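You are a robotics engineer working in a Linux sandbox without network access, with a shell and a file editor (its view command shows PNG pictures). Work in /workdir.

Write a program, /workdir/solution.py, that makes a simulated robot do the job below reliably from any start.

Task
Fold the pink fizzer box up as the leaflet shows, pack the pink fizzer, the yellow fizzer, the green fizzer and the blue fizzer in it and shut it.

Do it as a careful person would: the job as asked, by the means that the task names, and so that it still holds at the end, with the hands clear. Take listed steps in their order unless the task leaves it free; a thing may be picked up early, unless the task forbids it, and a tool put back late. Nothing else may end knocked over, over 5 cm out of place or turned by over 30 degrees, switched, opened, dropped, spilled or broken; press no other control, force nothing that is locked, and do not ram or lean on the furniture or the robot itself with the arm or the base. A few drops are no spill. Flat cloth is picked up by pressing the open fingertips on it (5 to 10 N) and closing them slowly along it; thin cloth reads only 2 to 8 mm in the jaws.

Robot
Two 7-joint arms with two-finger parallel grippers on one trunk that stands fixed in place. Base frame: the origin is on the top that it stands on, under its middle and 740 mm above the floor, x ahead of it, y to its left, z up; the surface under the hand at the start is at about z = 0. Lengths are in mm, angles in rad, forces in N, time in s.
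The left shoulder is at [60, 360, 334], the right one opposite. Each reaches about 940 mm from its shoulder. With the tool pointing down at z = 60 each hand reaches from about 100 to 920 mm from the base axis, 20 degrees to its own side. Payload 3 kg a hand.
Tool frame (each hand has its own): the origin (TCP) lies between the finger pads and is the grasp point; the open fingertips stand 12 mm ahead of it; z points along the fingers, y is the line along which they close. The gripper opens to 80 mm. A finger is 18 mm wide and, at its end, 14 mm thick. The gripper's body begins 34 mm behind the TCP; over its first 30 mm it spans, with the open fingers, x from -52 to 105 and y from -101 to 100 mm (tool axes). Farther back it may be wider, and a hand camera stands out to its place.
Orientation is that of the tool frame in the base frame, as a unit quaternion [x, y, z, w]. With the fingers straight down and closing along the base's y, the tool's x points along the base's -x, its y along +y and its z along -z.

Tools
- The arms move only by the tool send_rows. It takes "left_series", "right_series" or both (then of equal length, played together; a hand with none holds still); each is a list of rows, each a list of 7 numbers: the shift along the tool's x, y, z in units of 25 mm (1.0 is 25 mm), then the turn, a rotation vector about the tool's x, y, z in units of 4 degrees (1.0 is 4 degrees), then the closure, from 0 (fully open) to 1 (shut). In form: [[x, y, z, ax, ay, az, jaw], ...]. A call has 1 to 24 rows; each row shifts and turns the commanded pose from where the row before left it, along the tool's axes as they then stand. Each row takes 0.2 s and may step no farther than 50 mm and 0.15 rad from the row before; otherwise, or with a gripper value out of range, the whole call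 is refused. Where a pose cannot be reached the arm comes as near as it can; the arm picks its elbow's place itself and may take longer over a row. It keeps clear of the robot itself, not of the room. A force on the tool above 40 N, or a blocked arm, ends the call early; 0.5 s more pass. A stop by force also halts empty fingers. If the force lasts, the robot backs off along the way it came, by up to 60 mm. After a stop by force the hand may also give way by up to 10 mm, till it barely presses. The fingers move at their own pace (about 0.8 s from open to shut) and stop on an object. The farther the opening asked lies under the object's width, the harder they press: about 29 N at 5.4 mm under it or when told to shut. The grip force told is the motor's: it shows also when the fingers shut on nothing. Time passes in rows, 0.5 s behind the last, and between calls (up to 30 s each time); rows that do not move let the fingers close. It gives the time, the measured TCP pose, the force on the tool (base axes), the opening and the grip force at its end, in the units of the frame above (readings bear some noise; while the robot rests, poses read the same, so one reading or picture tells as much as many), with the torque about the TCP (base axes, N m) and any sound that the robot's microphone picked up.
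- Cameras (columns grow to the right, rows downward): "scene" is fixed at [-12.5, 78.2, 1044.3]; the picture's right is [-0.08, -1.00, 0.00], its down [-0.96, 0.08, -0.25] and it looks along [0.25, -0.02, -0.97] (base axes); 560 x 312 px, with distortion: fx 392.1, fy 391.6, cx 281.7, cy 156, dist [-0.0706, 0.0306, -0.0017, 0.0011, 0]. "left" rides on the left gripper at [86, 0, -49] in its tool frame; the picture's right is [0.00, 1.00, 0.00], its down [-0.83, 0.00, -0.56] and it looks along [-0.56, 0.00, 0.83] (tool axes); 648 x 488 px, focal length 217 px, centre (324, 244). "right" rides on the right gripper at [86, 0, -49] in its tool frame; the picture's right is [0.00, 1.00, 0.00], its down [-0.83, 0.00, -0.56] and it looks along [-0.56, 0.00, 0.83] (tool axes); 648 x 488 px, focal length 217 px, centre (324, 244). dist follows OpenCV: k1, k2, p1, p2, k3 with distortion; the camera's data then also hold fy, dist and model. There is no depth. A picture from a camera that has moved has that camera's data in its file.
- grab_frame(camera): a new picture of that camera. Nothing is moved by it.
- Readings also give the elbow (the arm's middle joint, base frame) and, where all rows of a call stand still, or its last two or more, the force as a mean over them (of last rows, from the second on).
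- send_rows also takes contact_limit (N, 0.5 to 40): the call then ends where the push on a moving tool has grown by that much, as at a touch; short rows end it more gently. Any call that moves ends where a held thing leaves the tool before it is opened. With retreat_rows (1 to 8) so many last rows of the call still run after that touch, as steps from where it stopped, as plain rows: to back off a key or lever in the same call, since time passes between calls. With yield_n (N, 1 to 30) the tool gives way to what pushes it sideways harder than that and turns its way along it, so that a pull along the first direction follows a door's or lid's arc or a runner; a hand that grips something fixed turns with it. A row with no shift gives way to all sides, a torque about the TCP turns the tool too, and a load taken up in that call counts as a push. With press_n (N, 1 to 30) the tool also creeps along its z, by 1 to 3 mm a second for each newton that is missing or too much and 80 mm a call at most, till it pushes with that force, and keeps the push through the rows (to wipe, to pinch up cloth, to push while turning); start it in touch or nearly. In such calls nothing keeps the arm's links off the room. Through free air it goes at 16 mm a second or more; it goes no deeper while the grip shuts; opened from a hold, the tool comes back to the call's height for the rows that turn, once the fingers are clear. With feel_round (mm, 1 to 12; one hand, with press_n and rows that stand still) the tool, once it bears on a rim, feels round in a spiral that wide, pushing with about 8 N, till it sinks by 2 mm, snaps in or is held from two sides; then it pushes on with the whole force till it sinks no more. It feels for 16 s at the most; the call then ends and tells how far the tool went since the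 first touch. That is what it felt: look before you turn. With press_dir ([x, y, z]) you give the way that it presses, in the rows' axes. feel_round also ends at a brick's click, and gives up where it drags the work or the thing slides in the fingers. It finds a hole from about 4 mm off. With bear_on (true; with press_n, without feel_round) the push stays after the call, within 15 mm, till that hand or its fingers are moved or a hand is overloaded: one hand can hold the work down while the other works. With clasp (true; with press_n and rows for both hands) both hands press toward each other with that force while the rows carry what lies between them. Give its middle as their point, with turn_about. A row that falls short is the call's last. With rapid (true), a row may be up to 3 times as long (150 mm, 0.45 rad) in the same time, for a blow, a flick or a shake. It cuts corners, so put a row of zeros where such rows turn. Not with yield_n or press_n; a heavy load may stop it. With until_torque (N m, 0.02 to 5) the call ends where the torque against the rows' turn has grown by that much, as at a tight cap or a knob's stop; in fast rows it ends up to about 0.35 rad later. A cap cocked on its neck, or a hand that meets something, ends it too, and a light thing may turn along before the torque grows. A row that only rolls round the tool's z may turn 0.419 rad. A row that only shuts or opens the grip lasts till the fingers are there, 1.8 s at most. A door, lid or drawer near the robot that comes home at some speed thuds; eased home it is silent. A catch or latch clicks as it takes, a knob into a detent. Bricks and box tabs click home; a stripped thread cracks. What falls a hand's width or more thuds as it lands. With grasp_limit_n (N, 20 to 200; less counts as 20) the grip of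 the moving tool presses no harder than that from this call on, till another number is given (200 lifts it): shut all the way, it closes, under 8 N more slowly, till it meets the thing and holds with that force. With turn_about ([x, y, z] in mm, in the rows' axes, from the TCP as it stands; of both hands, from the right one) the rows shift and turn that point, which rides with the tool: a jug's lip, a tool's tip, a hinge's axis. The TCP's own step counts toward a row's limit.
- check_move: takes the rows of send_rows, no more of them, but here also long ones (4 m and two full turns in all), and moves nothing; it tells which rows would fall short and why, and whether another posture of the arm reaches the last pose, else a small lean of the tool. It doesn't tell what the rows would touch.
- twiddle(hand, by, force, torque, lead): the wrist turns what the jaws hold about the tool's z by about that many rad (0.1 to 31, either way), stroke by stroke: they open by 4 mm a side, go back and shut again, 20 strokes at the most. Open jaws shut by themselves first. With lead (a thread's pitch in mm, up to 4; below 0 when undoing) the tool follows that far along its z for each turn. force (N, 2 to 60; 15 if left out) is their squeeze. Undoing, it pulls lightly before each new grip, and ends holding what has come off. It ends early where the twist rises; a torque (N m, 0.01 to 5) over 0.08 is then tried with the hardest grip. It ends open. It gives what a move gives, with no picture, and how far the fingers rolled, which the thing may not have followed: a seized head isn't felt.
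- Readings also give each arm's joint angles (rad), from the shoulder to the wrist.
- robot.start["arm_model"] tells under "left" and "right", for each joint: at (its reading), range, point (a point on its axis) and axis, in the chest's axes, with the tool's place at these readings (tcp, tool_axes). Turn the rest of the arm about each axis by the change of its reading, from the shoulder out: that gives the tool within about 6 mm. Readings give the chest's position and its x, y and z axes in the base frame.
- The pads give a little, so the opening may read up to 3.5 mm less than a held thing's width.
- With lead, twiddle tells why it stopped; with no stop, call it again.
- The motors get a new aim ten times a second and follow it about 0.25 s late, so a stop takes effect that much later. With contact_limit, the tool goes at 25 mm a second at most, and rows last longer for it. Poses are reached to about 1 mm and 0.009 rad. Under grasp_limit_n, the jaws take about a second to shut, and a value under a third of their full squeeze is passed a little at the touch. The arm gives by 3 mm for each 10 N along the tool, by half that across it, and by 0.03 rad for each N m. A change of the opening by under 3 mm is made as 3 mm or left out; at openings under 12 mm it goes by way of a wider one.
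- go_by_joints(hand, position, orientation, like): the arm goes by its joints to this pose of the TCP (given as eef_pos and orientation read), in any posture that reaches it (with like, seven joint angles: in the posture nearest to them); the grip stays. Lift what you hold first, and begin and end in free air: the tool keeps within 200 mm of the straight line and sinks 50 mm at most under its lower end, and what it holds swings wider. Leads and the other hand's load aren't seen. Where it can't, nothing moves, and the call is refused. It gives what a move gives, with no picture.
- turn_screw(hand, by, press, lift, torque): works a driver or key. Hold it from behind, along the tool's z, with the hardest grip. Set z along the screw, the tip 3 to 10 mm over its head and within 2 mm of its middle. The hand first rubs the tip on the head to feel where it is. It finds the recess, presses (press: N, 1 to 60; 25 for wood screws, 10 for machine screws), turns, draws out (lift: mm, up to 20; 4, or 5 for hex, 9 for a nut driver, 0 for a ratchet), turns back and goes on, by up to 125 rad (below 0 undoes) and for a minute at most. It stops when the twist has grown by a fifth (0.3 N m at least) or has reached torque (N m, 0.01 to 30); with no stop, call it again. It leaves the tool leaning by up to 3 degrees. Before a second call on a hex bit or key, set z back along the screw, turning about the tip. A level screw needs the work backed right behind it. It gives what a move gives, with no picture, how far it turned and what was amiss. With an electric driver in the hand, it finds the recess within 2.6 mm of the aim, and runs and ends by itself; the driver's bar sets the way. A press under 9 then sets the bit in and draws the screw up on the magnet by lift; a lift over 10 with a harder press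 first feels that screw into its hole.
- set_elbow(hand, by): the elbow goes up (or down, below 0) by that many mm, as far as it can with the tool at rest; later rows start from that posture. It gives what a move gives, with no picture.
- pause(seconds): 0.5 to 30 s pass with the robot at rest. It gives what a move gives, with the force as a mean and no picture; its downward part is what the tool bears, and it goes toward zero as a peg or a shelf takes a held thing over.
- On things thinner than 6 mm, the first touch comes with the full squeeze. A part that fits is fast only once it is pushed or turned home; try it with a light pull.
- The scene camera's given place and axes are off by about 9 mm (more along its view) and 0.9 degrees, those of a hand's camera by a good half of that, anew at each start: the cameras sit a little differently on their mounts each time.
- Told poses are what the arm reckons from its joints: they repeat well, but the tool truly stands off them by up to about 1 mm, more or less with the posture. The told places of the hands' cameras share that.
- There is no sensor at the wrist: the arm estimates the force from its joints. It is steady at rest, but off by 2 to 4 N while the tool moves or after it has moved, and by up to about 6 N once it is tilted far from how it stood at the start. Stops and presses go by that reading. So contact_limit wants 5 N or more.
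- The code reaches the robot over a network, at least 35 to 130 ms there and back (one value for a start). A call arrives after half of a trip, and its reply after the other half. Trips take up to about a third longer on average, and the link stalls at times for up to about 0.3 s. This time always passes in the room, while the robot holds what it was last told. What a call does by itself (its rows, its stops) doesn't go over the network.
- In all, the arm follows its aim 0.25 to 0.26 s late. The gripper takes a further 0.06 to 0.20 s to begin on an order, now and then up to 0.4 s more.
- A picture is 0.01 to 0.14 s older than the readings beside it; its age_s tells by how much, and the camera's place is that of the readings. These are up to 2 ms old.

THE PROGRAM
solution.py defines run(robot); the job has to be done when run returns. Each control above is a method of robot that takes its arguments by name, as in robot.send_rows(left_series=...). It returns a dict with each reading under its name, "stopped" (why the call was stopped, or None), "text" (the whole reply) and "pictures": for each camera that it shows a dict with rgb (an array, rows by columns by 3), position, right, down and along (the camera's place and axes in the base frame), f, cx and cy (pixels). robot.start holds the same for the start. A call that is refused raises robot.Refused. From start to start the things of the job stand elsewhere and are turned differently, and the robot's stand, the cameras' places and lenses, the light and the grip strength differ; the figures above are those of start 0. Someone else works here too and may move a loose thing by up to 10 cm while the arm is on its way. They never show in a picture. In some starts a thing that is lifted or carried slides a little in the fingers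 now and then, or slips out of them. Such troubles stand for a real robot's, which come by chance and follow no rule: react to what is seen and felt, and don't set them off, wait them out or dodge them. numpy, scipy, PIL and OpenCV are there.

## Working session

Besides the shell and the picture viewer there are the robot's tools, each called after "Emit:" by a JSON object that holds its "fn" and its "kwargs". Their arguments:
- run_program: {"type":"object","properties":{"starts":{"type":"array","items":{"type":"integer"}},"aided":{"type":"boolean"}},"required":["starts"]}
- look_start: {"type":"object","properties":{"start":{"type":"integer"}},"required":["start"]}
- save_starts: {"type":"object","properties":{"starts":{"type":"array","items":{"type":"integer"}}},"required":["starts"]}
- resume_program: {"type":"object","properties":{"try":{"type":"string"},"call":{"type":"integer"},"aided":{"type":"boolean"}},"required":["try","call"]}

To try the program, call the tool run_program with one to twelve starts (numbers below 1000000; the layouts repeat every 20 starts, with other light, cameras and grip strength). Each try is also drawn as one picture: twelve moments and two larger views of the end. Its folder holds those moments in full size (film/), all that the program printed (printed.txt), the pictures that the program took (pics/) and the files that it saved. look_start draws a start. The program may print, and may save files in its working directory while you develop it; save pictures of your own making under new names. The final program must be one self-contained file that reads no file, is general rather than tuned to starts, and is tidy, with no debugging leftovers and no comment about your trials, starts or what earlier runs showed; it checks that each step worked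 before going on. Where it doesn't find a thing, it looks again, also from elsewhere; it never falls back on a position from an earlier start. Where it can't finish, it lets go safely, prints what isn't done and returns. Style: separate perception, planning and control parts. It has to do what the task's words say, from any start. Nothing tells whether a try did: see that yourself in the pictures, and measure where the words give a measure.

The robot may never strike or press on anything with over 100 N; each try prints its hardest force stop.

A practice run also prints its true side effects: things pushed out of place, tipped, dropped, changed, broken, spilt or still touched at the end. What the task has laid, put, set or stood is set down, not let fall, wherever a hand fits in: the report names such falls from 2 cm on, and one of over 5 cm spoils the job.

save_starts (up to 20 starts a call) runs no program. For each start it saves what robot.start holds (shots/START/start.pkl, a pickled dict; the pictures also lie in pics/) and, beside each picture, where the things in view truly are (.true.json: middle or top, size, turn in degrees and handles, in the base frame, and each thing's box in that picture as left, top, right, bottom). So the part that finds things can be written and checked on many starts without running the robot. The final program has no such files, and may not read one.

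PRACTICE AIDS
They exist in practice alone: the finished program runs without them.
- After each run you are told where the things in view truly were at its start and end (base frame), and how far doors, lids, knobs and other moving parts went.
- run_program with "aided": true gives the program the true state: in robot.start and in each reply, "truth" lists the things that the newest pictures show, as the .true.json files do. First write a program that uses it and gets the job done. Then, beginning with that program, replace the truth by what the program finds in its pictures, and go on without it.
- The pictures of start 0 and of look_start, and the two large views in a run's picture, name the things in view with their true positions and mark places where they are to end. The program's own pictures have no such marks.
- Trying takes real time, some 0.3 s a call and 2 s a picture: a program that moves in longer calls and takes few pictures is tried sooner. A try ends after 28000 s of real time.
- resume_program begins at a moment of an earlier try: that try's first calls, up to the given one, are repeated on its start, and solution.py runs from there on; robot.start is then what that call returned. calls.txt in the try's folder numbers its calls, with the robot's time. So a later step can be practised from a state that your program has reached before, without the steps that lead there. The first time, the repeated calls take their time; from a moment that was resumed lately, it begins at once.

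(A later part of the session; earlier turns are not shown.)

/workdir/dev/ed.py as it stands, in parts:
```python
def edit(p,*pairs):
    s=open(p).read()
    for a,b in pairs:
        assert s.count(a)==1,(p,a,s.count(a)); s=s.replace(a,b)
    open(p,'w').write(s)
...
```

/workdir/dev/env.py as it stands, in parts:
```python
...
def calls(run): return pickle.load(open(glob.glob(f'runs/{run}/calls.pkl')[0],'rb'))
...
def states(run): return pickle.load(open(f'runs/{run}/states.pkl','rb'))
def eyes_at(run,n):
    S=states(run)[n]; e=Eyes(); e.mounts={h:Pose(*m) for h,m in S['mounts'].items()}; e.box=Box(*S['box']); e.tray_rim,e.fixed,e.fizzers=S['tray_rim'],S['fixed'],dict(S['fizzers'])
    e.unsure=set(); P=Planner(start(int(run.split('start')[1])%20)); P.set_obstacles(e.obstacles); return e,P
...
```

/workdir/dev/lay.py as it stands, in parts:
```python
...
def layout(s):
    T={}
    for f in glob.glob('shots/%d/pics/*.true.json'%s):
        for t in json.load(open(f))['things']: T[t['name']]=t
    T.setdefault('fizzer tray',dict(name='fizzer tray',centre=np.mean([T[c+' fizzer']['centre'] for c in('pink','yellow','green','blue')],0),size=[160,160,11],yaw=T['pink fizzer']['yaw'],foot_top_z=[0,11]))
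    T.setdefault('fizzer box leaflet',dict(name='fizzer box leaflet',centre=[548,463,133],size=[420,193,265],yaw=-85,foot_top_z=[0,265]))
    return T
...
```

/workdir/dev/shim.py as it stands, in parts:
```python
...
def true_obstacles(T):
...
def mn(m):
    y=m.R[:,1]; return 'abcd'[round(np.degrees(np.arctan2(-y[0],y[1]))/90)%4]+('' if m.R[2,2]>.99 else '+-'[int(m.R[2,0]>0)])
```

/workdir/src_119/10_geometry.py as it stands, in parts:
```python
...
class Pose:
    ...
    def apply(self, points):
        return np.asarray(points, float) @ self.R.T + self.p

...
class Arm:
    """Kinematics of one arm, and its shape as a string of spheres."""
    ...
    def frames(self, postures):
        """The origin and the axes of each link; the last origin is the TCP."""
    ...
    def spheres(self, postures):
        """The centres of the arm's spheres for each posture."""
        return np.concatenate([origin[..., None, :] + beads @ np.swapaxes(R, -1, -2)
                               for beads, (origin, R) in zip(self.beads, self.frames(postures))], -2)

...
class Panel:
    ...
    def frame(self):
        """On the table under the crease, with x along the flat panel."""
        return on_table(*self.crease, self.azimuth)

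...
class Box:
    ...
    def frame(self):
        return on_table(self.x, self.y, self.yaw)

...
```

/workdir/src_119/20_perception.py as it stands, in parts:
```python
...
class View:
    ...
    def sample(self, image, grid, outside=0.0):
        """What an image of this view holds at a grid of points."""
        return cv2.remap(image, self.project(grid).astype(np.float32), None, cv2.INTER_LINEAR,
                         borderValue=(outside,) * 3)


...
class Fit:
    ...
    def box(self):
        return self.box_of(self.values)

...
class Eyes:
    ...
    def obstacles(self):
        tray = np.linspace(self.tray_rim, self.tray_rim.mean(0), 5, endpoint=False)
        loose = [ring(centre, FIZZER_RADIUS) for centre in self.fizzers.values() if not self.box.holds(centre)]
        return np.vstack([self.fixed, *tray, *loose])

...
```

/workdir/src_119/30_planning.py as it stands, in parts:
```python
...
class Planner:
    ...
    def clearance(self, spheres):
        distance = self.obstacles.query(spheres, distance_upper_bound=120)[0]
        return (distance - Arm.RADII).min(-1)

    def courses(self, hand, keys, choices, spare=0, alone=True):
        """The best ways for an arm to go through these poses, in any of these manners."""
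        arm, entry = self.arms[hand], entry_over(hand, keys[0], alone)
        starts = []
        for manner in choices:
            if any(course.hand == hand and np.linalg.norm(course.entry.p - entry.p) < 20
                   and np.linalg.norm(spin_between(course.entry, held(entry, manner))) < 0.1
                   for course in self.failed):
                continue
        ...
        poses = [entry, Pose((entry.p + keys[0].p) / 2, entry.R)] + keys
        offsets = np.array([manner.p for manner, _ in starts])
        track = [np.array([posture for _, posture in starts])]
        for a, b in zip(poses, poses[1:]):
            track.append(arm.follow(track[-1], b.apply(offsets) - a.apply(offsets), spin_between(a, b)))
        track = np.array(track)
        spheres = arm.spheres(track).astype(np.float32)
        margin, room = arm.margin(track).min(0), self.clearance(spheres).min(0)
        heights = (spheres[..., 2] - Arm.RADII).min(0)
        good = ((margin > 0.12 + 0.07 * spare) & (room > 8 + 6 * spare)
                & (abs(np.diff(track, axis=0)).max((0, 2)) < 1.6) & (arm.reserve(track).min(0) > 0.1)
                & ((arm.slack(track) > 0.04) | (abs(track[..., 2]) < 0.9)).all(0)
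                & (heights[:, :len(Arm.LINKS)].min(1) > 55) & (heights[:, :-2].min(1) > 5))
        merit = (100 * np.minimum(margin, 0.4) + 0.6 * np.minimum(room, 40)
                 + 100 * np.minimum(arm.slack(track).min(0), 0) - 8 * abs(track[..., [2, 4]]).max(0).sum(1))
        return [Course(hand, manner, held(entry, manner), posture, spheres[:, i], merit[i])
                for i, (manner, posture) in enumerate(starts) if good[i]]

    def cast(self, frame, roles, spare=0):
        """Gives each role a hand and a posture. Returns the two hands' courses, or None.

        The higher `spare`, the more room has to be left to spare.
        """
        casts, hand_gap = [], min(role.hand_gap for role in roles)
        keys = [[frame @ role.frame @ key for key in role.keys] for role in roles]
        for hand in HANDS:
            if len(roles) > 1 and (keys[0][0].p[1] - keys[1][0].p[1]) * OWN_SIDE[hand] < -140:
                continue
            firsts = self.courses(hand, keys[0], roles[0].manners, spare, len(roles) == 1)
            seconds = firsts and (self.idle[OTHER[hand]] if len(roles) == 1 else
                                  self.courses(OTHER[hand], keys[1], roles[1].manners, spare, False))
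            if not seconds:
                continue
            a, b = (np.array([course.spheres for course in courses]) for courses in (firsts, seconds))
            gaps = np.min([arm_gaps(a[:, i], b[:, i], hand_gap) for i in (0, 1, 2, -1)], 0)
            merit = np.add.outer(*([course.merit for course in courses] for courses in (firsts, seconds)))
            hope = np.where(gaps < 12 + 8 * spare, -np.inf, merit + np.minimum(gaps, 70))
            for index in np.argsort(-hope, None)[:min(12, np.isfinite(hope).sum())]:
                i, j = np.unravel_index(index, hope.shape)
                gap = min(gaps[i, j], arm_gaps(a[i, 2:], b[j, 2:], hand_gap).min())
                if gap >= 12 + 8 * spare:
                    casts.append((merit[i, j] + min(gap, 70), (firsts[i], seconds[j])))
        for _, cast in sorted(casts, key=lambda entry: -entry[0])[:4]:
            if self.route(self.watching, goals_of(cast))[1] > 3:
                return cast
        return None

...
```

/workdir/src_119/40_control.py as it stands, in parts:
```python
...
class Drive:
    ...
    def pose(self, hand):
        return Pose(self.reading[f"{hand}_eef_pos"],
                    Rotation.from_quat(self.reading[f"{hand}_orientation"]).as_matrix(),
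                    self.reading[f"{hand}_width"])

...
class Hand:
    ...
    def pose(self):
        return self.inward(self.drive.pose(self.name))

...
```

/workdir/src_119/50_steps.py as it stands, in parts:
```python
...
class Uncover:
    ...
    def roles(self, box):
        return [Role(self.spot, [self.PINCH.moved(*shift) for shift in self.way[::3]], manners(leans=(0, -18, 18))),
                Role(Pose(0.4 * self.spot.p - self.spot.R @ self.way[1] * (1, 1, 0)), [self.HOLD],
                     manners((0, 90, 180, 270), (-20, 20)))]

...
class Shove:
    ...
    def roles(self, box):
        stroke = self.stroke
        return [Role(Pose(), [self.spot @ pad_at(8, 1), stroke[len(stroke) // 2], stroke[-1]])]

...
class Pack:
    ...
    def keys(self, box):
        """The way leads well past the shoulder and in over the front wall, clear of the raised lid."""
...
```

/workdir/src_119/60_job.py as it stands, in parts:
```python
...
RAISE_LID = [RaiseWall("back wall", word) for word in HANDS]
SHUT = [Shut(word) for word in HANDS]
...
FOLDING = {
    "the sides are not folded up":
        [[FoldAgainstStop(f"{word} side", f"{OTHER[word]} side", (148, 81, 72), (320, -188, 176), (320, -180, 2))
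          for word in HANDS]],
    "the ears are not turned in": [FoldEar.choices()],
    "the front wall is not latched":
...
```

```bash
cd /workdir && cat src/20_perception.py
```

```text
# ======================================================================================
# Perception: the box, the fizzers and what stands around them, from the hands' cameras
# ======================================================================================

PINK = np.float32([0.58, -1.0, 0.42])       # weighs a tint so that both grey and wood give zero
WARM = np.float32([1.0, 0.0, -1.0])


def blurred(image, sigma):
    return cv2.GaussianBlur(image.astype(np.float32), (0, 0), sigma)


def disc(radius):
    return cv2.getStructuringElement(cv2.MORPH_ELLIPSE, (2 * radius + 1,) * 2)


def mount_from(error):
    """A camera's true frame within its told one, from a shift and a rotation vector."""
    return Pose(error[:3], turn(error[3:], 1.0))


class View:
    """A picture, sorted into the table's wood, the box's card and other things."""

    def __init__(self, hand, picture, mount=Pose()):
        self.hand, self.focus, self.centre = hand, picture["f"], np.array([picture["cx"], picture["cy"]])
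        self.told = Pose(picture["position"], np.transpose([picture[axis] for axis in ("right", "down", "along")]))
        self.camera = self.told @ mount
        self.rgb = blurred(picture["rgb"], 0.6)
        tint = self.rgb / (self.rgb.mean(2, keepdims=True) + 6)
        pink, warm = blurred(tint @ PINK, 1.2), blurred(tint @ WARM, 1.2)
        wood = (abs(pink) < 0.1) & (warm > 0.27)
        card = (pink >= 0.1) & (pink < 0.75) & (warm > 0.05)
        self.other = cv2.dilate(cv2.erode(np.uint8(~wood & ~card), disc(3)), disc(6))
        cast, warmth = np.median(np.r_[pink[wood], 0]), np.median(np.r_[warm[wood], 0.5])
        self.wood = np.float32((abs(pink - cast) < 0.075) & (warm > 0.7 * warmth))
        self.pink, self.warm = np.float32(tint @ PINK - cast), warm
        # A tint bleeds into dark pixels. Measured against the nearby card's light instead, it keeps its edges.
        light, weight = self.rgb.mean(2) + 6, self.pink.clip(0.04, 0.3) ** 3
        self.card = self.pink * light * blurred(weight, 1.5) / blurred(light * weight, 1.5)

    def project(self, points):
        local = self.camera.inverse().apply(points)
        return local[..., :2] / np.maximum(local[..., 2:], 5) * self.focus + self.centre

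    def sample(self, image, grid, outside=0.0):
        """What an image of this view holds at a grid of points."""
        return cv2.remap(image, self.project(grid).astype(np.float32), None, cv2.INTER_LINEAR,
                         borderValue=(outside,) * 3)


def _faces():
    """Each face of each panel: the panel's index, six corners, the normal, and its shade when upright."""
    faces = []
    for index, panel in enumerate(BLANK.values()):
        low, high = (np.pad(panel.outline, ((0, 0), (0, 1)), constant_values=z) for z in (0, CARD))
        hinges = [panel] + [other for other in BLANK.values() if BLANK.get(other.parent) is panel]
        sides = [(low, -UP, 105), (high, UP, 125)]
        for i in range(len(low)):
            normal = np.cross(low[i] - low[i - 1], UP)
            creased = any(abs(hinge.frame.inverse().apply(low[[i - 1, i]])[:, 0]).max() < 1 for hinge in hinges)
            sides.append((np.array([low[i - 1], low[i], high[i], high[i - 1]]),
                          normal / np.linalg.norm(normal), 100 if creased else 25))
        faces += [(index, np.pad(corners, ((0, 6 - len(corners)), (0, 0)), "edge"), normal, pink)
                  for corners, normal, pink in sides]
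    return [np.array(column) for column in zip(*faces)]


class Patch:
    """The part of a view around the box, to be compared with drawings of the box."""

    PANELS, CORNERS, NORMALS, SHADES = _faces()

    def __init__(self, view, boxes, grain):
        """`grain` is the size in mm that a pixel should at least have on the box."""
        points = np.vstack([shape.edge_points(60) for box in boxes for shape in (box, Box(*box.place))])
        pixels, size = view.project(points), view.pink.shape[::-1]
        self.low = (pixels.min(0) - 30).clip(0, np.subtract(size, 40)).astype(int)
        high = (pixels.max(0) + 30).clip(self.low + 40, size).astype(int)
        zoom = min(1, np.linalg.norm(points - view.camera.p, axis=1).min() / view.focus / grain)
        self.view, self.size = view, np.rint((high - self.low) * zoom).astype(int)
        self.zoom = self.size / (high - self.low)
        pink, other = (cv2.resize(np.float32(image[self.low[1]:high[1], self.low[0]:high[0]]), self.size,
                                  interpolation=cv2.INTER_AREA) for image in (view.card, view.other))
        self.known = other < 0.5
        level = np.median(np.r_[pink[self.known & (pink > 0.14)], 0.25])
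        self.pink = blurred((pink / level).clip(-0.3, 1.5), 0.6)

    @classmethod
    def faces(cls, box):
        """The corners, normals and shades of the box's faces, the lowest first."""
        placements = box.placements().values()
        R = np.array([placement.R for placement in placements])[cls.PANELS]
        corners = (cls.CORNERS @ np.swapaxes(R, 1, 2)
                   + np.array([placement.p for placement in placements])[cls.PANELS, None])
        normals = (R @ cls.NORMALS[..., None])[..., 0]
        shades = cls.SHADES - (cls.SHADES - 100).clip(0) * normals[:, 2] ** 2
        order = np.argsort(corners[..., 2].max(1))
        return corners[order], normals[order], shades[order]

    def drawing(self, faces):
        corners, normals, shades = faces
        facing = ((self.view.camera.p - corners[:, 0]) * normals).sum(1) > 0
        pixels = (self.view.project(corners[facing]) - self.low + 0.5) * 3 * self.zoom - 0.5
        canvas = np.zeros(3 * self.size[::-1], np.uint8)
        for polygon, shade in zip(np.rint(16 * pixels).astype(np.int32), shades[facing]):
            cv2.fillConvexPoly(canvas, polygon, shade, shift=4)
        return blurred(cv2.blur(canvas, (3, 3))[1::3, 1::3], 1.0) / 100

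    def misfit(self, faces):
        """Edges count in full, whole areas less: their shade depends on the light."""
        difference = (self.drawing(faces) - self.pink) * self.known
        return (difference - 0.65 * cv2.blur(difference, (11, 11)))[self.known]


def misfit(patches, box):
    faces = Patch.faces(box)
    return np.concatenate([patch.misfit(faces) for patch in patches])


def descend(residuals, values, steps, rounds):
    """Gauss-Newton descent with differences over these steps."""
    errors = residuals(values)
    for sign in (-1) ** np.arange(rounds):
        slopes = np.array([sign * (residuals(values + sign * step) - errors) for step in np.diag(steps)])
        move = -steps * np.linalg.solve(slopes @ slopes.T + 0.01 * np.eye(len(steps)), slopes @ errors)
        trials = [(values + part * move, residuals(values + part * move)) for part in (0.5, 1, 2, 4)]
        values, errors = min([(values, errors)] + trials, key=lambda trial: trial[1] @ trial[1])
    return values


def calibrate(views, box):
    """The blank's place and the cameras' mounts that best explain views from several sides."""
    spread, points, sights = np.array([3.0] * 3 + [0.35] * 3), box.edge_points(20), []
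    for view in views:
        def unlike(error):
            view.camera = view.told @ mount_from(error)
            return np.r_[misfit([patch], box), np.float32(0.1 * error / spread)]

        error = 0 * spread
        for grain in (5, 1.5):
            patch = Patch(view, [box], grain)
            error = descend(unlike, error, 0.3 * grain * spread * (1, 1, 2, 1, 1, 2), 5)
        unlike(error)
        seen = points[view.sample(view.other, points[None], 1)[0] == 0]
        sights.append((view, box.frame.inverse().apply(seen), view.project(seen)))

    def mounts(values):
        return dict(zip(HANDS, map(mount_from, values[3:].reshape(2, 6) * spread)))

    def offsets(values):
        for view in views:
            view.camera = view.told @ mounts(values)[view.hand]
        return np.concatenate([values[3:]] + [(view.project(on_table(*values[:3]).apply(seen)) - pixels).ravel()
                                              for view, seen, pixels in sights])

    values = least_squares(offsets, np.r_[box.place, np.zeros(12)]).x
    offsets(values)
    return box.placed(values[:3]), mounts(values)


class Ground:
    """Maps of the table seen from above, with x along their first axis."""

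    LOW, HIGH = np.array([-100, -750]), np.array([900, 850])

    def __init__(self, cell):
        self.cell = cell
        self.grid = np.dstack(np.meshgrid(*map(np.arange, self.LOW, self.HIGH, (cell, cell)), 0.0, indexing="ij"))

    def wood(self, views, height=0.0):
        """Where some view sees the bare table through a cell at this height."""
        return np.max([view.sample(view.wood, self.grid + height * UP) for view in views], 0)

    def match(self, layers, yaws, bias=0.0):
        """The place at which a pattern scores best, and that score.

        Each layer is a map and the pattern's points that are to lie on its high values.
        """
        rows, columns = self.grid.shape[:2]
        reach, best = 320 // self.cell, (-np.inf, None)
        layers = [(np.pad(np.float32(image), reach), np.array(points)) for image, points in layers]
        for yaw in yaws:
            score = sum(image[i:i + rows, j:j + columns] for image, points in layers for i, j in
                        np.rint(points[:, :2] @ turn(UP, -yaw)[:2, :2] / self.cell).astype(int) + reach)
            score = score / sum(len(points) for _, points in layers) + bias
            if score.max() > best[0]:
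                best = score.max(), (*self.grid.reshape(-1, 3)[score.argmax(), :2], yaw)
        return best[::-1]


def search_box(views, box, yaws):
    """The box at the place where its panels lie on pink, with wood all around."""
    ground, points = Ground(8), []
    for name, placement in box.placed((0, 0, 0)).placements().items():
        corners = np.pad(BLANK[name].outline, ((0, 0), (0, 1)))
        rim = np.vstack([corners, (corners + np.roll(corners, 1, 0)) / 2])
        points.append(placement.apply(0.8 * rim + 0.2 * corners.mean(0)))
    points, edges = np.vstack(points), box.placed((0, 0, 0)).edge_points(10)
    around = ring(points.mean(0), 300, 8)
    nearest = edges[cKDTree(edges[:, :2]).query(around[:, :2])[1]]
    around = nearest + 20 * (around - nearest) / np.linalg.norm((around - nearest)[:, :2], axis=1)[:, None]
    levels, layers = np.rint(points[:, 2] / 14) * 14, [(2 * ground.wood(views) - 1, around)]
    votes = [np.dstack([(view.pink / 0.08).clip(0, 2) - 1, np.ones_like(view.pink)]) * (view.other == 0)[..., None]
             for view in views]
    for level in np.unique(levels):
        total = sum(view.sample(np.float32(vote), ground.grid + level * UP) for view, vote in zip(views, votes))
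        layers.append(((total[..., 0] + 0.02) / (total[..., 1] + 0.1), points[levels == level]))
    return box.placed(ground.match(layers, yaws)[0])


class Fit:
    """Fits the box's place and folds to some views. What they don't show stays as in a guess."""

    STEPS = np.array([0.6, 0.6, 0.25] + [{"back wall": 0.3, "lid": 0.3, "front wall": 0.6}.get(name, 1.2)
                                         for name in CREASES])

    def __init__(self, patches, guess):
        self.patches, self.guess = patches, np.r_[guess.place, [guess.folds[name] for name in CREASES]]
        self.values = self.guess
        self.trust = [1.0 if "ear" in name and guess.folds[BLANK[name].parent] < 45 else 0.25 for name in CREASES]

    @staticmethod
    def box_of(values):
        return Box(*values[:3], dict(zip(CREASES, values[3:])))

    @property
    def box(self):
        return self.box_of(self.values)

    def residuals(self, values):
        change = (values - self.guess)[3:]
        doubt = self.trust * change / (1 + (change / 12) ** 2) ** 0.4
        return np.r_[misfit(self.patches, self.box_of(values)), np.float32(doubt),
                     np.float32(np.minimum(values[3:], 0))]

    def cost(self, values):
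        return np.square(self.residuals(values)).sum()

    def settle(self, grain):
        folds = self.values[3:]
        self.values = np.r_[descend(lambda place: self.residuals(np.r_[place, folds]), self.values[:3],
                                    grain * self.STEPS[:3], 4), folds]

    def refine(self, grain, rounds):
        self.values = descend(self.residuals, self.values, grain * self.STEPS, rounds)

    def sweep(self):
        """Tries each crease over its whole range, with the next panel following or not."""
        for i, name in enumerate(CREASES, 3):
            alone = np.eye(len(self.values))[i]
            onward = [0] * 3 + [BLANK[other].parent == name and BLANK[other].azimuth == BLANK[name].azimuth
                                for other in CREASES]
            self.values = min([self.values] + [self.values + (angle - self.values[i]) * way
                                               for way in np.unique([alone, alone - onward], axis=0)
                                               for angle in range(0, 113, 8)], key=self.cost)


def settled(views, guesses):
    """Rough fits of the guesses' places, the best first."""
    patches = [Patch(view, guesses, 3.5) for view in views]
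    fits = [Fit(patches, guess) for guess in guesses]
    for fit in fits:
        fit.settle(6)
    return sorted(fits, key=lambda fit: fit.cost(fit.values))


def fit_box(views, guesses):
    """The box that matches the views best, starting from the most promising guesses."""
    fits, fine = settled(views, guesses), [Patch(view, guesses, 1.2) for view in views]
    rivals = [fit for fit in fits if abs(fit.values - fits[0].values).max() > 10
              and fit.cost(fit.values) < 2 * fits[0].cost(fits[0].values)]
    fits = fits[:1] + rivals[:2]
    for fit in fits:
        for _ in range(2):
            fit.refine(3.5, 3)
            fit.sweep()
        fit.patches = fine
        fit.refine(1.5, 4)
    best = min(fits, key=lambda fit: fit.cost(fit.values))
    changed = abs(best.values - best.guess) > np.r_[0, 0, 0, 2 * Fit.STEPS[3:]]
    return Fit.box_of(np.where(changed, best.values, best.guess))


def agreement(views, box):
    """The share of the box's outline along which the views show pink inside and none outside."""
    confirmed = []
    for view in views:
        patch = Patch(view, [box], 2.0)
        inside = np.uint8(patch.drawing(Patch.faces(box)) > 0.5)
        outline = cv2.morphologyEx(cv2.morphologyEx(inside, cv2.MORPH_CLOSE, disc(3)), cv2.MORPH_GRADIENT, disc(1))
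        edge = (cv2.dilate(patch.pink, disc(3)) > 0.55) & (cv2.erode(patch.pink, disc(3)) < 0.45)
        confirmed += list(edge[(outline > 0) & patch.known])
    return sum(confirmed) / (len(confirmed) + 20)


def has_slid(before, after):
    """Whether the box has shifted between two views from the hand that holds it."""
    was, now = ((blurred(view.pink, 2) > 0.14) & (view.other == 0) for view in (before, after))
    changed = cv2.erode(np.uint8(was * after.wood + now * before.wood), disc(1))
    log('   slid %.4f of %d' % (changed.sum() / was.sum(), was.sum()))  # DEV
    return changed.sum() > 0.012 * was.sum()


TINTS = {"pink": (0.24, 0.28), "yellow": (-0.14, 0.48), "green": (-0.22, -0.05), "blue": (-0.03, -0.4)}


def find_fizzer(views, colour, grid, weights):
    """The point of a grid where a round top of this colour stands out most, and by how much.

    A view counts only where it looks down steeply; elsewhere the top can't be told from the side.
    """
    scores = []
    for view in views:
        steep = np.linalg.norm(grid - view.camera.p, axis=2) < 1.6 * (view.camera.p - grid)[..., 2]
        unlike = ((view.pink - TINTS[colour][0]) / 0.11) ** 2 + ((view.warm - TINTS[colour][1]) / 0.27) ** 2
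        likeness, light = (view.sample(np.float32(image), grid, np.nan)
                           for image in (1 / (1 + unlike**2), view.rgb.mean(2) + 6))
        top, cell = np.log(light * (0.2 + likeness)), grid[1, 0, 0] - grid[0, 0, 0]

        def around(image, radius):
            return np.array([np.roll(image, shift, (0, 1))
                             for shift in np.rint(ring(0, radius / cell)[:, :2]).astype(int)])

        rim = np.nan_to_num(around(top, FIZZER_RADIUS - 3) - around(top, FIZZER_RADIUS + 2))
        filled = np.nan_to_num(around(likeness, 13)).mean(0)
        score = np.tanh(rim / 0.15).mean(0) * (filled / 0.7).clip(0, 1) + 0.1 * rim.clip(-1, 1).mean(0)
        scores.append(score * steep)
    score = blurred(np.max(scores, 0), 0.7) * weights
    return grid.reshape(-1, 3)[score.argmax()], score.max()


def find_tray(views, near):
    """Points of the tray's rim, or none."""
    ground = Ground(4)
    edge = np.array([point for a in np.linspace(-1, 1, 29) for b in (-1, 1) for point in ((a, b, 0), (b, a, 0))])
    wood, straight = ground.wood(views, 9), edge[12:-12:3]
    place, score = ground.match([(1 - wood, 76 * straight), (wood, 85 * straight)], range(0, 90, 3),
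                                -1.0 * (np.linalg.norm(ground.grid - near, axis=2) > 160))
    return on_table(*place).apply(78 * edge + 11 * UP) if score > 0.8 else None


def find_leaflet(views):
    """Surface points of the leaflet, which stands like a tent beyond the box."""
    length, depth, height = LEAFLET
    ground = Ground(5)
    wood = ground.wood(views)
    paper = np.max([view.sample(view.rgb.mean(2) / view.rgb.mean() * view.other, ground.grid + 30 * UP)
                    for view in views], 0).clip(0, 1.2)

    def outline(outward):
        return ([(-outward, y) for y in np.linspace(10 - length / 2, length / 2 - 10, 12)]
                + [(x, side * (length / 2 + outward)) for x in range(10, 100, 20) for side in (1, -1)])

    place, score = ground.match([(wood, outline(6)), (1 - wood, outline(-6)), (paper, outline(-11)[:12])],
                                range(-60, 61, 2))
    points = [(x * depth, y * length, height * (1 - abs(2 * x - 1)))
              for x in np.linspace(0, 1, 41) for y in np.linspace(-0.51, 0.51, 30)]
    return on_table(*place).apply(points) if score > 0.8 else None


def find_clutter(views, things, blank):
    """Surface points of the wall behind the table, and of what lies beside the known things or on the blank."""
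    ground = Ground(6)
    wood = cv2.morphologyEx(np.uint8(ground.wood(views) > 0.5), cv2.MORPH_OPEN, disc(2))
    labels = ndimage.label(wood)[0]
    wood = np.uint8(labels == 1 + np.bincount(labels.ravel())[1:].argmax())
    table = cv2.erode(cv2.fillConvexPoly(0 * wood, cv2.convexHull(cv2.findNonZero(wood)), 1), disc(3))
    things, blank = (ndimage.binary_fill_holes(cKDTree(points[:, :2]).query(ground.grid[..., :2])[0] < 19)
                     for points in (things, blank))
    covered = np.min([view.sample(view.other, ground.grid, 1) for view in views], 0) > 0
    taken = np.uint8(table & (1 - wood) & ~things & (covered | ~blank) & (ground.grid[..., 0] > 170))
    depth = ndimage.distance_transform_edt(cv2.morphologyEx(taken, cv2.MORPH_OPEN, disc(2))) * ground.cell
    heaps = (ground.grid + np.minimum(10 + depth, 60)[..., None] * UP)[depth > 0]
    far = np.percentile((ground.grid[..., 0] * wood).max(0)[wood.any(0)], 75)
    return np.vstack([heaps, list(itertools.product([far], range(-700, 800, 25), range(0, 600, 25)))])


class Eyes:
    """What is known of the things on the table."""

    def __init__(self):
        self.mounts = dict.fromkeys(HANDS, Pose())
        self.box = self.tray_rim = self.fixed = None
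        self.fizzers = {}
        self.unsure = set(COLOURS)      # the fizzers that have to be seen again

    @property
    def obstacles(self):
        tray = np.linspace(self.tray_rim, self.tray_rim.mean(0), 5, endpoint=False)
        loose = [ring(centre, FIZZER_RADIUS) for centre in self.fizzers.values() if not self.box.holds(centre)]
        return np.vstack([self.fixed, *tray, *loose])

    def view(self, hand, picture):
        return View(hand, picture, self.mounts[hand])

    def survey(self, views):
        """Finds the flat blank, the cameras' mounts and all else. Tells whether that worked."""
        guesses = [search_box(views, Box(0, 0, 0), range(yaw, yaw + 180, 4)) for yaw in (90, 270)]
        box = settled(views, guesses)[0].box
        if agreement(views, box) < 0.4:
            return False
        self.box, self.mounts = calibrate(views, box)
        self.fixed = find_leaflet(views)
        if self.fixed is None or agreement(views, self.box) < 0.8 or not self.find_fizzers(views):
            return False
        self.fixed = np.vstack([self.fixed, find_clutter(views, self.obstacles, self.box.edge_points(6))])
        return True

    def find_box(self, views, expected):
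        """The box, which may be as expected, as it was or elsewhere, and how sure that is."""
        guesses = [expected, self.box]
        guesses += [search_box(views, box, box.yaw + np.arange(-72, 73, 4)) for box in guesses]
        box = fit_box(views, guesses)
        return box, agreement(views, box)

    def box_has_stayed(self, views):
        box = settled(views, [self.box])[0].box
        log('   stayed', box.place - self.box.place, '%.2f' % agreement(views, box))  # DEV
        return apart(box.place, self.box.place) < 7 and agreement(views, box) > 0.6

    def sight(self, views, colour):
        """Notes a fizzer's centre if the views show it, on this side of the leaflet and the clutter.

        Less evidence will do near the place where it is thought to lie, most of all off the pink card.
        """
        grid = Ground(2).grid[80:380, 150:750] + (CARD + FIZZER_HEIGHT) * UP
        room = cKDTree(self.fixed[:, :2]).query(grid[..., :2], distance_upper_bound=15)[0] > 15
        weights = 1.0 * np.logical_and.accumulate(room)
        if colour in self.fizzers:
            centre = self.fizzers[colour]
            weights[np.linalg.norm(grid - centre, axis=2) < 18] = (
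                1.17 if colour == "pink" and self.box.holds(centre) else 1.35)
        top, score = find_fizzer(views, colour, grid, weights)
        if score < 0.95 and colour in self.unsure: log('   sight', colour, top, '%.2f' % score)  # DEV
        if score > 0.92:
            self.fizzers[colour] = top - FIZZER_HEIGHT / 2 * UP
            self.unsure.discard(colour)

    def find_fizzers(self, views):
        """Notes the fizzers and the tray where the views show them. Tells whether all are known."""
        for colour in COLOURS:
            self.sight(views, colour)
        waiting = [centre for centre in self.fizzers.values() if not self.box.holds(centre)]
        rim = find_tray(views, np.median(waiting, 0)) if waiting else None
        self.tray_rim = self.tray_rim if rim is None else rim
        return not self.unsure and self.tray_rim is not None

    def move_box(self, box):
        """Takes the box to be there now, with all that was in it."""
        for colour, centre in self.fizzers.items():
            if self.box.holds(centre):
                self.fizzers[colour] = (box.frame @ self.box.frame.inverse()).apply(centre)
        self.box = box
```

```bash
cd /workdir && cat > dev/t.py <<'E'
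from env import *
np.set_printoptions(precision=0,suppress=True)
for run,ns in (('119_start145',(528,529,530,531,532,533)),('119_start141',(641,642,643,644,645,646,647,653,654,655,656))):
    ST=states(run); k=max(k for k in ST if k<ns[0]); e,P=eyes_at(run,k); T=layout(int(run.split('start')[1])%20)
    print(run,e.box.place,[(n,t['centre'],t['size'],t['yaw']) for n,t in T.items() if 'size' in t and 'fizzer' not in n])
    TO=cKDTree(true_obstacles(T))
    for c in calls(run):
        if c[-1] in ns:
            S=P.arms['left'].spheres(c[2]['left']); d,j=P.obstacles.query(S); d=d-Arm.RADII; i=d.argmin(); dt,jt=TO.query(S); dt=dt-Arm.RADII; it=dt.argmin()
            print(c[-1],c[3]['left'][0],'room %.0f'%d[i],i,S[i],P.obstacles.data[j[i]],'| true %.0f'%dt[it],it,TO.data[jt[it]])
E
python3 dev/t.py
```

```text
119_start145 [352. -49. 193.] []
528 [428. -18.  90.] room -4 26 [494.  13. 147.] [517.  14. 132.] | true -5 26 [516.  14. 132.]
531 [428. -18.  90.] room -4 26 [495.  13. 148.] [517.  14. 132.] | true -5 26 [521.  14. 146.]
532 [434. -17.  72.] room -16 26 [501.  14. 129.] [512.  14. 119.] | true -17 26 [511.  14. 119.]
533 [434. -16.  72.] room -16 26 [501.  14. 129.] [512.  14. 119.] | true -17 26 [511.  14. 119.]
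119_start141 [351. -91. 549.] []
643 [438.  -6.  73.] room -11 26 [503.  37. 124.] [522.  41. 119.] | true -9 26 [525.  42. 119.]
644 [437.  -6.  61.] room -15 26 [503.  38. 112.] [517.  41. 106.] | true -13 26 [520.  41. 106.]
645 [437.  -6.  61.] room -15 26 [503.  38. 112.] [517.  41. 106.] | true -13 26 [520.  41. 106.]
646 [437.  -6.  61.] room -15 26 [503.  37. 112.] [517.  41. 106.] | true -13 26 [520.  41. 106.]
647 [437.  -6.  61.] room -15 26 [503.  37. 112.] [517.  41. 106.] | true -13 26 [520.  41. 106.]
653 [437.  -3.  61.] room -15 26 [503.  40. 113.] [517.  41. 106.] | true -13 26 [520.  41. 106.]
654 [433.  21.  62.] room -10 26 [498.  63. 114.] [516.  70. 106.] | true -8 26 [518.  70. 106.]
655 [433.  20.  47.] room -15 26 [499.  63. 100.] [512.  70.  93.] | true -13 26 [514.  70.  93.]
656 [433.  20.  47.] room -14 26 [498.  63. 100.] [512.  70.  93.] | true -13 26 [514.  70.  93.]
```

```bash
cd /workdir && sed -n 173,235p src/10_geometry.py; cat > dev/t.py <<'E'
from env import *
np.set_printoptions(precision=0,suppress=True)
for run,n,steps in (('119_start145',528,RAISE_LID),('119_start141',641,SHUT)):
    ST=states(run); k=max(k for k in ST if k<n); e,P=eyes_at(run,k)
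    for s in steps:
        for sp in (0.8,0,-0.7):
            c=P.cast(e.box.frame,s.roles(e.box),sp)
            print(run,k,sp,c and [(x.hand,P.clearance(x.spheres),x.spheres[:,26]) for x in c])
E
python3 dev/t.py
```

```text
    def spheres(self, postures):
        """The centres of the arm's spheres for each posture."""
        return np.concatenate([origin[..., None, :] + beads @ np.swapaxes(R, -1, -2)
                               for beads, (origin, R) in zip(self.beads, self.frames(postures))], -2)

    def follow(self, postures, shift, spin=np.zeros(3)):
        """The postures after the tool has shifted and turned, with the least joint motion."""
        count = 2 + int(max(np.abs(shift).max() / 50, np.abs(spin).max() / 0.25))
        frames = self.frames(postures)
        start, start_R = frames[-1]
        for part in np.r_[1:count + 1, count] / count:
            origins = np.stack([origin for origin, _ in frames], -2)
            axes = np.stack([R[..., 2 - i % 2] for i, (_, R) in enumerate(frames)], -2)
            tcp, R = frames[-1]
            jacobian = np.concatenate([np.cross(axes, tcp[:, None] - origins) / 1000, axes], -1)
            goal_R = Rotation.from_rotvec(part * spin).as_matrix() @ start_R
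            error = np.c_[(start + part * shift - tcp) / 1000, np.cross(R, goal_R, axis=1).sum(2) / 2]
            weights = np.linalg.solve(np.swapaxes(jacobian, 1, 2) @ jacobian + 1e-4 * np.eye(6),
                                      error[..., None])
            postures = postures + (jacobian @ weights)[..., 0] * self.signs
            frames = self.frames(postures)
        return postures

    def postures(self, pose, samples=120):
        """All postures that reach a pose, sampled along the last joint's range."""
        q7 = np.linspace(*self.limits[6], samples) * self.signs[6]
        tool = pose.R[:, 2]
        aside = np.outer(np.cos(q7), pose.R[:, 0]) - np.outer(np.sin(q7), pose.R[:, 1])
        axis6 = np.cross(tool, aside)
        wrist = pose.p - self.REACH * tool + self.WRIST * aside - self.shoulder
        span = np.linalg.norm(wrist, axis=1)
        ray = wrist / span[:, None]
        upper, fore = np.hypot(self.ELBOW, (self.UPPER, self.FORE))
        kinks = np.arctan2(self.ELBOW, (self.UPPER, self.FORE))

        def between(a, b, axis):
            return np.arctan2((np.cross(a, b) * axis).sum(1), (a * b).sum(1))

        found = []
        with np.errstate(invalid="ignore"):
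            q4 = kinks.sum() + np.arccos((span**2 - upper**2 - fore**2) / (2 * upper * fore))
            bend = q4 - np.arctan2(self.ELBOW + fore * np.sin(q4 - kinks[1]),
                                   self.UPPER + fore * np.cos(q4 - kinks[1]))
            along, across = ray @ tool, -(ray * aside).sum(1)
            for wrist_sign, shoulder_sign in itertools.product((1, -1), repeat=2):
                q6 = np.arctan2(across, along) + wrist_sign * np.arccos(
                    np.cos(bend) / np.hypot(along, across))
                q6 = (q6 + 1.5) % (2 * np.pi) - 1.5
                axis5 = np.outer(np.cos(q6), tool) - np.sin(q6)[:, None] * aside
                axis4 = np.cross(ray, axis5) / np.sin(bend)[:, None]
                axis3 = (np.cos(q4)[:, None] * axis5
                         - np.sin(q4)[:, None] * np.cross(axis4, axis5))
                q2 = shoulder_sign * np.arccos(axis3[:, 2])
                q1 = np.arctan2(shoulder_sign * axis3[:, 1], shoulder_sign * axis3[:, 0])
                axis2 = np.c_[-np.sin(q1), np.cos(q1), 0 * q1]
                found.append(np.c_[q1, q2, between(axis2, axis4, axis3), q4,
                                   between(axis4, axis6, axis5), q6, q7] * self.signs)
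            found = np.vstack(found)
            return found[self.margin(found) > 0]


def ring(centre, radius, step=20):
    return np.array([centre + radius * heading(azimuth) for azimuth in range(0, 360, step)])
119_start145 525 0.8 [('right', array([71., 52., 38., 75., 29.]), array([[ 447., -394.,  303.],
       [ 474., -360.,  232.],
       [ 474., -347.,  117.],
       [ 451., -249.,  221.],
       [ 421., -120.,  255.]], dtype=float32)), ('left', array([52., 80., 41.]), array([[495.,  38., 308.],
       [423., -17., 201.],
       [423., -30.,  90.]], dtype=float32))]
119_start145 525 0 [('right', array([71., 52., 38., 75., 29.]), array([[ 447., -394.,  303.],
       [ 474., -360.,  232.],
       [ 474., -347.,  117.],
       [ 451., -249.,  221.],
       [ 421., -120.,  255.]], dtype=float32)), ('left', array([52., 80., 41.]), array([[495.,  38., 308.],
       [423., -17., 201.],
       [423., -30.,  90.]], dtype=float32))]
119_start145 525 -0.7 [('right', array([71., 52., 38., 75., 29.]), array([[ 447., -394.,  303.],
       [ 474., -360.,  232.],
       [ 474., -347.,  117.],
       [ 451., -249.,  221.],
       [ 421., -120.,  255.]], dtype=float32)), ('left', array([52., 80., 41.]), array([[495.,  38., 308.],
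       [423., -17., 201.],
       [423., -30.,  90.]], dtype=float32))]
119_start145 525 0.8 None
119_start145 525 0 None
119_start145 525 -0.7 None
119_start141 637 0.8 None
119_start141 637 0 None
119_start141 637 -0.7 None
119_start141 637 0.8 None
119_start141 637 0 None
119_start141 637 -0.7 None
```

```bash
cd /workdir && cat > dev/t.py <<'E'
from env import *
np.set_printoptions(precision=2,suppress=True)
run,n='119_start145',528
ST=states(run); k=max(k for k in ST if k<n); e,P=eyes_at(run,k)
s=RAISE_LID[0]; roles=s.roles(e.box)
c=P.cast(e.box.frame,roles,0.8)[1]
arm=P.arms[c.hand]; print(c.posture,c.entry.p,c.entry.R, mn(c.manner))
print('FK',arm.frames(c.posture)[-1])
key=e.box.frame@roles[1].frame@roles[1].keys[0]; print(key.p)
print('tcp',c.spheres[:,-2:].mean(1))
print(c.spheres[:,26],c.spheres[:,32],c.spheres[:,38])
for x in calls(run):
    if x[-1] in(526,527,528): print(x[-1],x[2]['left'],x[3]['left'][0])
E
python3 dev/t.py; sed -n 1,112p src/10_geometry.py
```

```text
[-0.53 -0.25  1.27  2.43  0.65  0.66 -1.07] [428.44   6.86 250.  ] [[-0.22  0.97  0.06]
 [ 0.94  0.23 -0.25]
 [-0.26  0.   -0.97]] a
FK (array([428.44,   6.86, 250.  ]), array([[-0.22,  0.97,  0.06],
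       [ 0.94,  0.23, -0.25],
       [-0.26,  0.  , -0.97]]))
[428.44 -18.14  27.59]
tcp [[427.86   9.38 259.66]
 [352.03 -54.37 165.87]
 [352.05 -66.87  54.69]]
[[495.05  38.3  307.96]
 [423.37 -17.25 200.76]
 [423.38 -29.74  89.58]] [[354.8    5.68 307.96]
 [281.22 -35.94 214.14]
 [281.23 -48.44 102.96]] [[373.1   15.25 327.27]
 [301.06 -22.24 228.91]
 [301.08 -34.73 117.73]]
526 [ 0.72 -0.34  0.04  2.6  -0.2   1.07 -0.71] [350.3 126.8 261.7]
527 [-0.47 -0.21  1.22  2.44  0.59  0.64 -1.04] [428.2   7.3 249.9]
528 [ 0.08  0.45  0.6   2.42 -0.46  0.17 -0.29] [428.1 -18.4  89.6]
"""Fold the pink fizzer box, pack the four fizzers in it and shut it.

Lengths are in mm, forces in N and angles in degrees; only joint angles are in rad.
The parts of this file: geometry, perception, planning, control, the steps and the job.
"""
import itertools
import re
from collections import Counter
from contextlib import suppress
from dataclasses import dataclass, field, replace
from functools import partial

import cv2
import numpy as np
from scipy import ndimage
from scipy.optimize import least_squares
from scipy.spatial import cKDTree
from scipy.spatial.transform import Rotation

# ======================================================================================
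# Geometry: poses, the robot's arms and the box's blank
# ======================================================================================

HANDS = ("left", "right")
OTHER = {"left": "right", "right": "left"}
OWN_SIDE = {"left": 1, "right": -1}
UP = np.array([0.0, 0.0, 1.0])
TIP = 12.0          # how far the fingertips stand ahead of the TCP
FINGER = 14.0       # a fingertip's thickness
WIDE = 80.0         # the gripper's full opening


def cosd(angle):
    return np.cos(np.radians(angle))


def sind(angle):
    return np.sin(np.radians(angle))


def wrap(angle):
    return (angle + 180) % 360 - 180


def heading(azimuth):
    return np.array([cosd(azimuth), sind(azimuth), 0.0])


def turn(axis, angle):
    return cv2.Rodrigues(np.radians(angle) * np.asarray(axis, float))[0]


class Pose:
    """A frame. As an aim for a hand it may also name the gripper's opening."""

    def __init__(self, p=(0, 0, 0), R=np.eye(3), width=None):
        self.p, self.R, self.width = np.array(p, float), R, width

    def __matmul__(self, other):
        return Pose(self.apply(other.p), self.R @ other.R, other.width)

    def apply(self, points):
        return np.asarray(points, float) @ self.R.T + self.p

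    def inverse(self):
        return Pose(-self.R.T @ self.p, self.R.T)

    def moved(self, x=0.0, y=0.0, z=0.0):
        return Pose(self.p + (x, y, z), self.R, self.width)

    def raised_to(self, z):
        return self.moved(z=max(0.0, z - self.p[2]))

    def opened(self, width):
        return Pose(self.p, self.R, width)

    def toward(self, goal, part):
        return Pose(self.p + part * (goal.p - self.p),
                    Rotation.from_rotvec(part * spin_between(self, goal)).as_matrix() @ self.R,
                    self.width if goal.width is None else goal.width)


def spin_between(start, goal):
    """The rotation vector, in rad, that turns one pose's axes into another's."""
    return Rotation.from_matrix(goal.R @ start.R.T).as_rotvec()


def on_table(x, y, yaw):
    return Pose((x, y, 0), turn(UP, yaw))


def apart(places, *others):
    """How far places (x, y, yaw) of the box are from the nearest of some others; a degree counts as 3 mm."""
    shift = np.asarray(places, float)[..., None, :] - others
    return np.hypot(np.hypot(shift[..., 0], shift[..., 1]), 3 * wrap(shift[..., 2])).min(-1)


def tool_at(point, camera=0.0, pitch=0.0, roll=0.0, width=None, touch=(0, 0, TIP)):
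    """The pose that puts the tool's point `touch` at `point`, fingers down.

    The camera stands toward the azimuth `camera`; the hand leans toward its camera by
    `pitch` and toward the tool's +y by `roll`.
    """
    R = (turn(UP, camera - 180) @ turn((0, 1, 0), -pitch) @ turn((1, 0, 0), -roll)
         @ np.diag([-1.0, 1.0, -1.0]))
    return Pose(np.asarray(point, float) - R @ touch, R, width)


def _beads(link, start, end, radius, count):
    return [(link, centre, radius) for centre in np.linspace(start, end, count)]
```

```bash
cd /workdir && python3 - <<'E'
exec(open('dev/ed.py').read())
edit(P,("""        heights = (spheres[..., 2] - Arm.RADII).min(0)
        good = ((margin > 0.12 + 0.07 * spare) & (room > 8 + 6 * spare)
""","""        heights = (spheres[..., 2] - Arm.RADII).min(0)
        astray = abs(arm.frames(track)[-1][0] - [pose.apply(offsets) for pose in poses]).max((0, 2))
        good = ((margin > 0.12 + 0.07 * spare) & (room > 8 + 6 * spare) & (astray < 5)
"""))
E
cat > dev/t.py <<'E'
import env
from env import *
import inspect
np.set_printoptions(precision=2,suppress=True)
src=open('src/30_planning.py').read()
a=src.index('    def courses'); b=src.index('    def cast')
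import textwrap
code=textwrap.dedent(src[a:b]).replace("& (astray < 5)","").replace("    merit = (100","    AS.extend(astray[good])\n    merit = (100")
env.AS=AS=[]
exec(code,env.__dict__); Planner.courses=env.courses
steps=[s for g in FOLDING.values() for gg in g for s in gg]+RAISE_LID+SHUT
import random
random.seed(1)
for run in ['119_start145','119_start141','119_start133','119_start154','119_start148']:
    ST=states(run)
    for k in list(ST)[::2]:
        e,P=eyes_at(run,k)
        for s in random.sample(steps,6):
            P.cast(e.box.frame,s.roles(e.box),0)
    A=np.array(AS); print(run,len(A),[(t,(A>t).sum()) for t in (0.1,0.5,1,2,5,10,30)])
E
time python3 dev/t.py
```

```text
119_start145 2670 [(0.1, np.int64(238)), (0.5, np.int64(111)), (1, np.int64(87)), (2, np.int64(61)), (5, np.int64(37)), (10, np.int64(24)), (30, np.int64(9))]
119_start141 5084 [(0.1, np.int64(523)), (0.5, np.int64(236)), (1, np.int64(176)), (2, np.int64(132)), (5, np.int64(82)), (10, np.int64(50)), (30, np.int64(20))]
119_start133 7954 [(0.1, np.int64(842)), (0.5, np.int64(374)), (1, np.int64(266)), (2, np.int64(198)), (5, np.int64(135)), (10, np.int64(87)), (30, np.int64(28))]
119_start154 10498 [(0.1, np.int64(1072)), (0.5, np.int64(487)), (1, np.int64(344)), (2, np.int64(261)), (5, np.int64(176)), (10, np.int64(118)), (30, np.int64(35))]
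119_start148 13010 [(0.1, np.int64(1274)), (0.5, np.int64(584)), (1, np.int64(407)), (2, np.int64(303)), (5, np.int64(195)), (10, np.int64(133)), (30, np.int64(41))]
real	0m24.202s
user	0m23.613s
sys	0m0.364s
```

```bash
cd /workdir && sed -n 318,380p src/50_steps.py; grep -B6 -A6 "n=236" runs/119_start154/log.txt | cut -c1-200; grep -h "HALT.*force" runs/11[4-9]*/log.txt | wc -l; for d in runs/11[3-9]_*; do grep -h "While.*force on" $d/printed.txt | cut -c1-90 | sed "s|^|$d |"; done
```

```text
    """Sweeps an ear in with shut fingers, while the other hand holds the far end down.

    The hand turns with the ear. The fingers' sloping backs would tilt the side inward and
    dig the ear's corner into the blank; their flanks don't.
    """

    stations = [(320, -160, 188)]

    def __init__(self, name, spot):
        self.name, self.title = name, f"turning the {name} in"
        self.hold = Role(Pose(), [tool_at((*spot, CARD), width=WIDE)], manners((0, 90, 180, 270), (-18, 18)))
        self.overfold, self.staying, self.enough = (136, 85, 74) if "front" in name else (143, 90, 86)

    @classmethod
    def choices(cls):
        return [cls(name, (x * np.sign(BLANK[name].crease[0]), y)) for name in CREASES if "ear" in name
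                for x, y in ((-45, 227), (0, 199) if "front" in name else (-25, -112))]

    def outcome(self, box):
        return box.folded({self.name: self.staying})

    def due(self, box, tries):
        return box.folds[self.name] < self.enough - 3 * tries

    def sweep(self, box):
        ear, poses = BLANK[self.name], []
        mirror = np.array([*np.sign(ear.crease), 1])
        for angle in np.linspace(-16, self.overfold, 22):
            side = box.folds[ear.parent] + np.interp(angle, (0, 20, 60), (0, 4, -2))
            radius, height = (np.interp(angle, (40, 110), ends) for ends in ((42, 35), (13, 21)))
            root = np.array([81.5 + 38 * cosd(side), 70.7, height])
            point = root + radius * heading(90 + angle) + 15 * heading(angle)
            x, y, _ = heading(np.clip(angle, 5, 65)) * mirror
            poses.append(tool_at(point * mirror, np.degrees(np.arctan2(y, x)), width=0))
        return poses

    def roles(self, box):
        return [Role(Pose(), self.sweep(box)[::7]), self.hold]

    def play(self, box, worker, holder):
        holder.press(*self.hold.keys, 16)
        sweep = self.sweep(box)
        worker.go(sweep[0].raised_to(75), *sweep, step=25)
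        worker.drive.wait(SETTING_TIME)
        st('  ear', worker, holder)  # DEV
        worker.go(*sweep[:10:-2])


class RaiseWall:
    """One hand lifts the box by a side, so that the other gets under the far end of a wall's strip."""

    LIFT = 31.0

    def __init__(self, name, word):
        self.name, self.side, self.title = name, f"{word} side", f"raising the {name}"
        self.front, sign = name == "front wall", 1 if word == "right" else -1
        if self.front:
            self.strip, self.end, self.aside, self.run_up = 92.0, 70.0, 52 * sign, 20.0
            self.pinch, self.stations = pinch_at(45 * sign, 8 * sign), [(325, -205, 180)]
        else:
            self.strip, self.end, self.aside, self.run_up = 181.0, 95.0, -45 * sign, 46.0
            self.pinch, self.stations = pinch_at(-10 * sign, -15 * sign), [(335, -130, 185)]

   stayed [-0.5  0.6  0.1] 0.98
  ear l[-53.8 -56.5  20.3] w0 F[0 1 2] r[ -1.1 199.2   3.9] w80 F[ 6  0 17] Rs=77 RBe=89 Ls=77 LFe=145
seen n=229 0.99 (312,-165,190) Ls=74 LFe=85 | err [1.5 0.4 0.2]
== turning the left back ear in  ra lc+
   gap 80 l m0.53 room inf r m0.34 room 102
   stayed [-1.  -0.4  0. ] 0.98
   HALT n=236 stopped in row 6 (left hand): the force on the tool passed its limit at 40 N (the readings are from  [ 2 -2  1] [-2  1 -2]
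   TROUBLE stopped in row 6 (left hand): the force on the tool passed i
seen n=243 0.99 (308,-165,191) Rs=83 | err [1.7 0.2 0. ]
== turning the left back ear in  ra lc+
   gap 78 l m0.54 room inf r m0.34 room 103
   stayed [-1.1 -0.3 -0.1] 0.98
  ear r[-60.4  51.4  20.9] w0 F[1 1 0] l[  24.9 -111.     3.7] w80 F[-2  0 16] Rs=85 Ls=74 LFe=86 LBe=156 box=307,-166,2/-169/0
158
runs/114_start105 While folding the right side up: stopped in row 2 (left hand): the force on the tool passe
runs/114_start105 While folding the right lid wing up: stopped in row 5 (right hand): the force on the tool 
runs/114_start110 While folding the left lid wing up: stopped in row 3 (left hand): the force on the tool pa
runs/116_start141 While shutting the lid: stopped in row 21 (right hand): the force on the tool passed its l
runs/116_start141 While shutting the lid: stopped in row 5 (left hand): the force on the tool passed its lim
runs/116_start141 While dragging the box to where the arms have room: stopped in row 4 (right hand): the for
runs/116_start141 While raising the back wall: stopped in row 4 (left hand): the force on the tool passed it
runs/119_start122 While shutting the lid: stopped in row 2 (left hand): the force on the tool passed its lim
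runs/119_start141 While shutting the lid: stopped in row 5 (left hand): the force on the tool passed its lim
runs/119_start141 While dragging the box to where the arms have room: stopped in row 3 (left hand): the forc
runs/119_start145 While raising the back wall: stopped in row 3 (left hand): the force on the tool passed it
runs/119_start154 While turning the left back ear in: stopped in row 6 (left hand): the force on the tool pa
```

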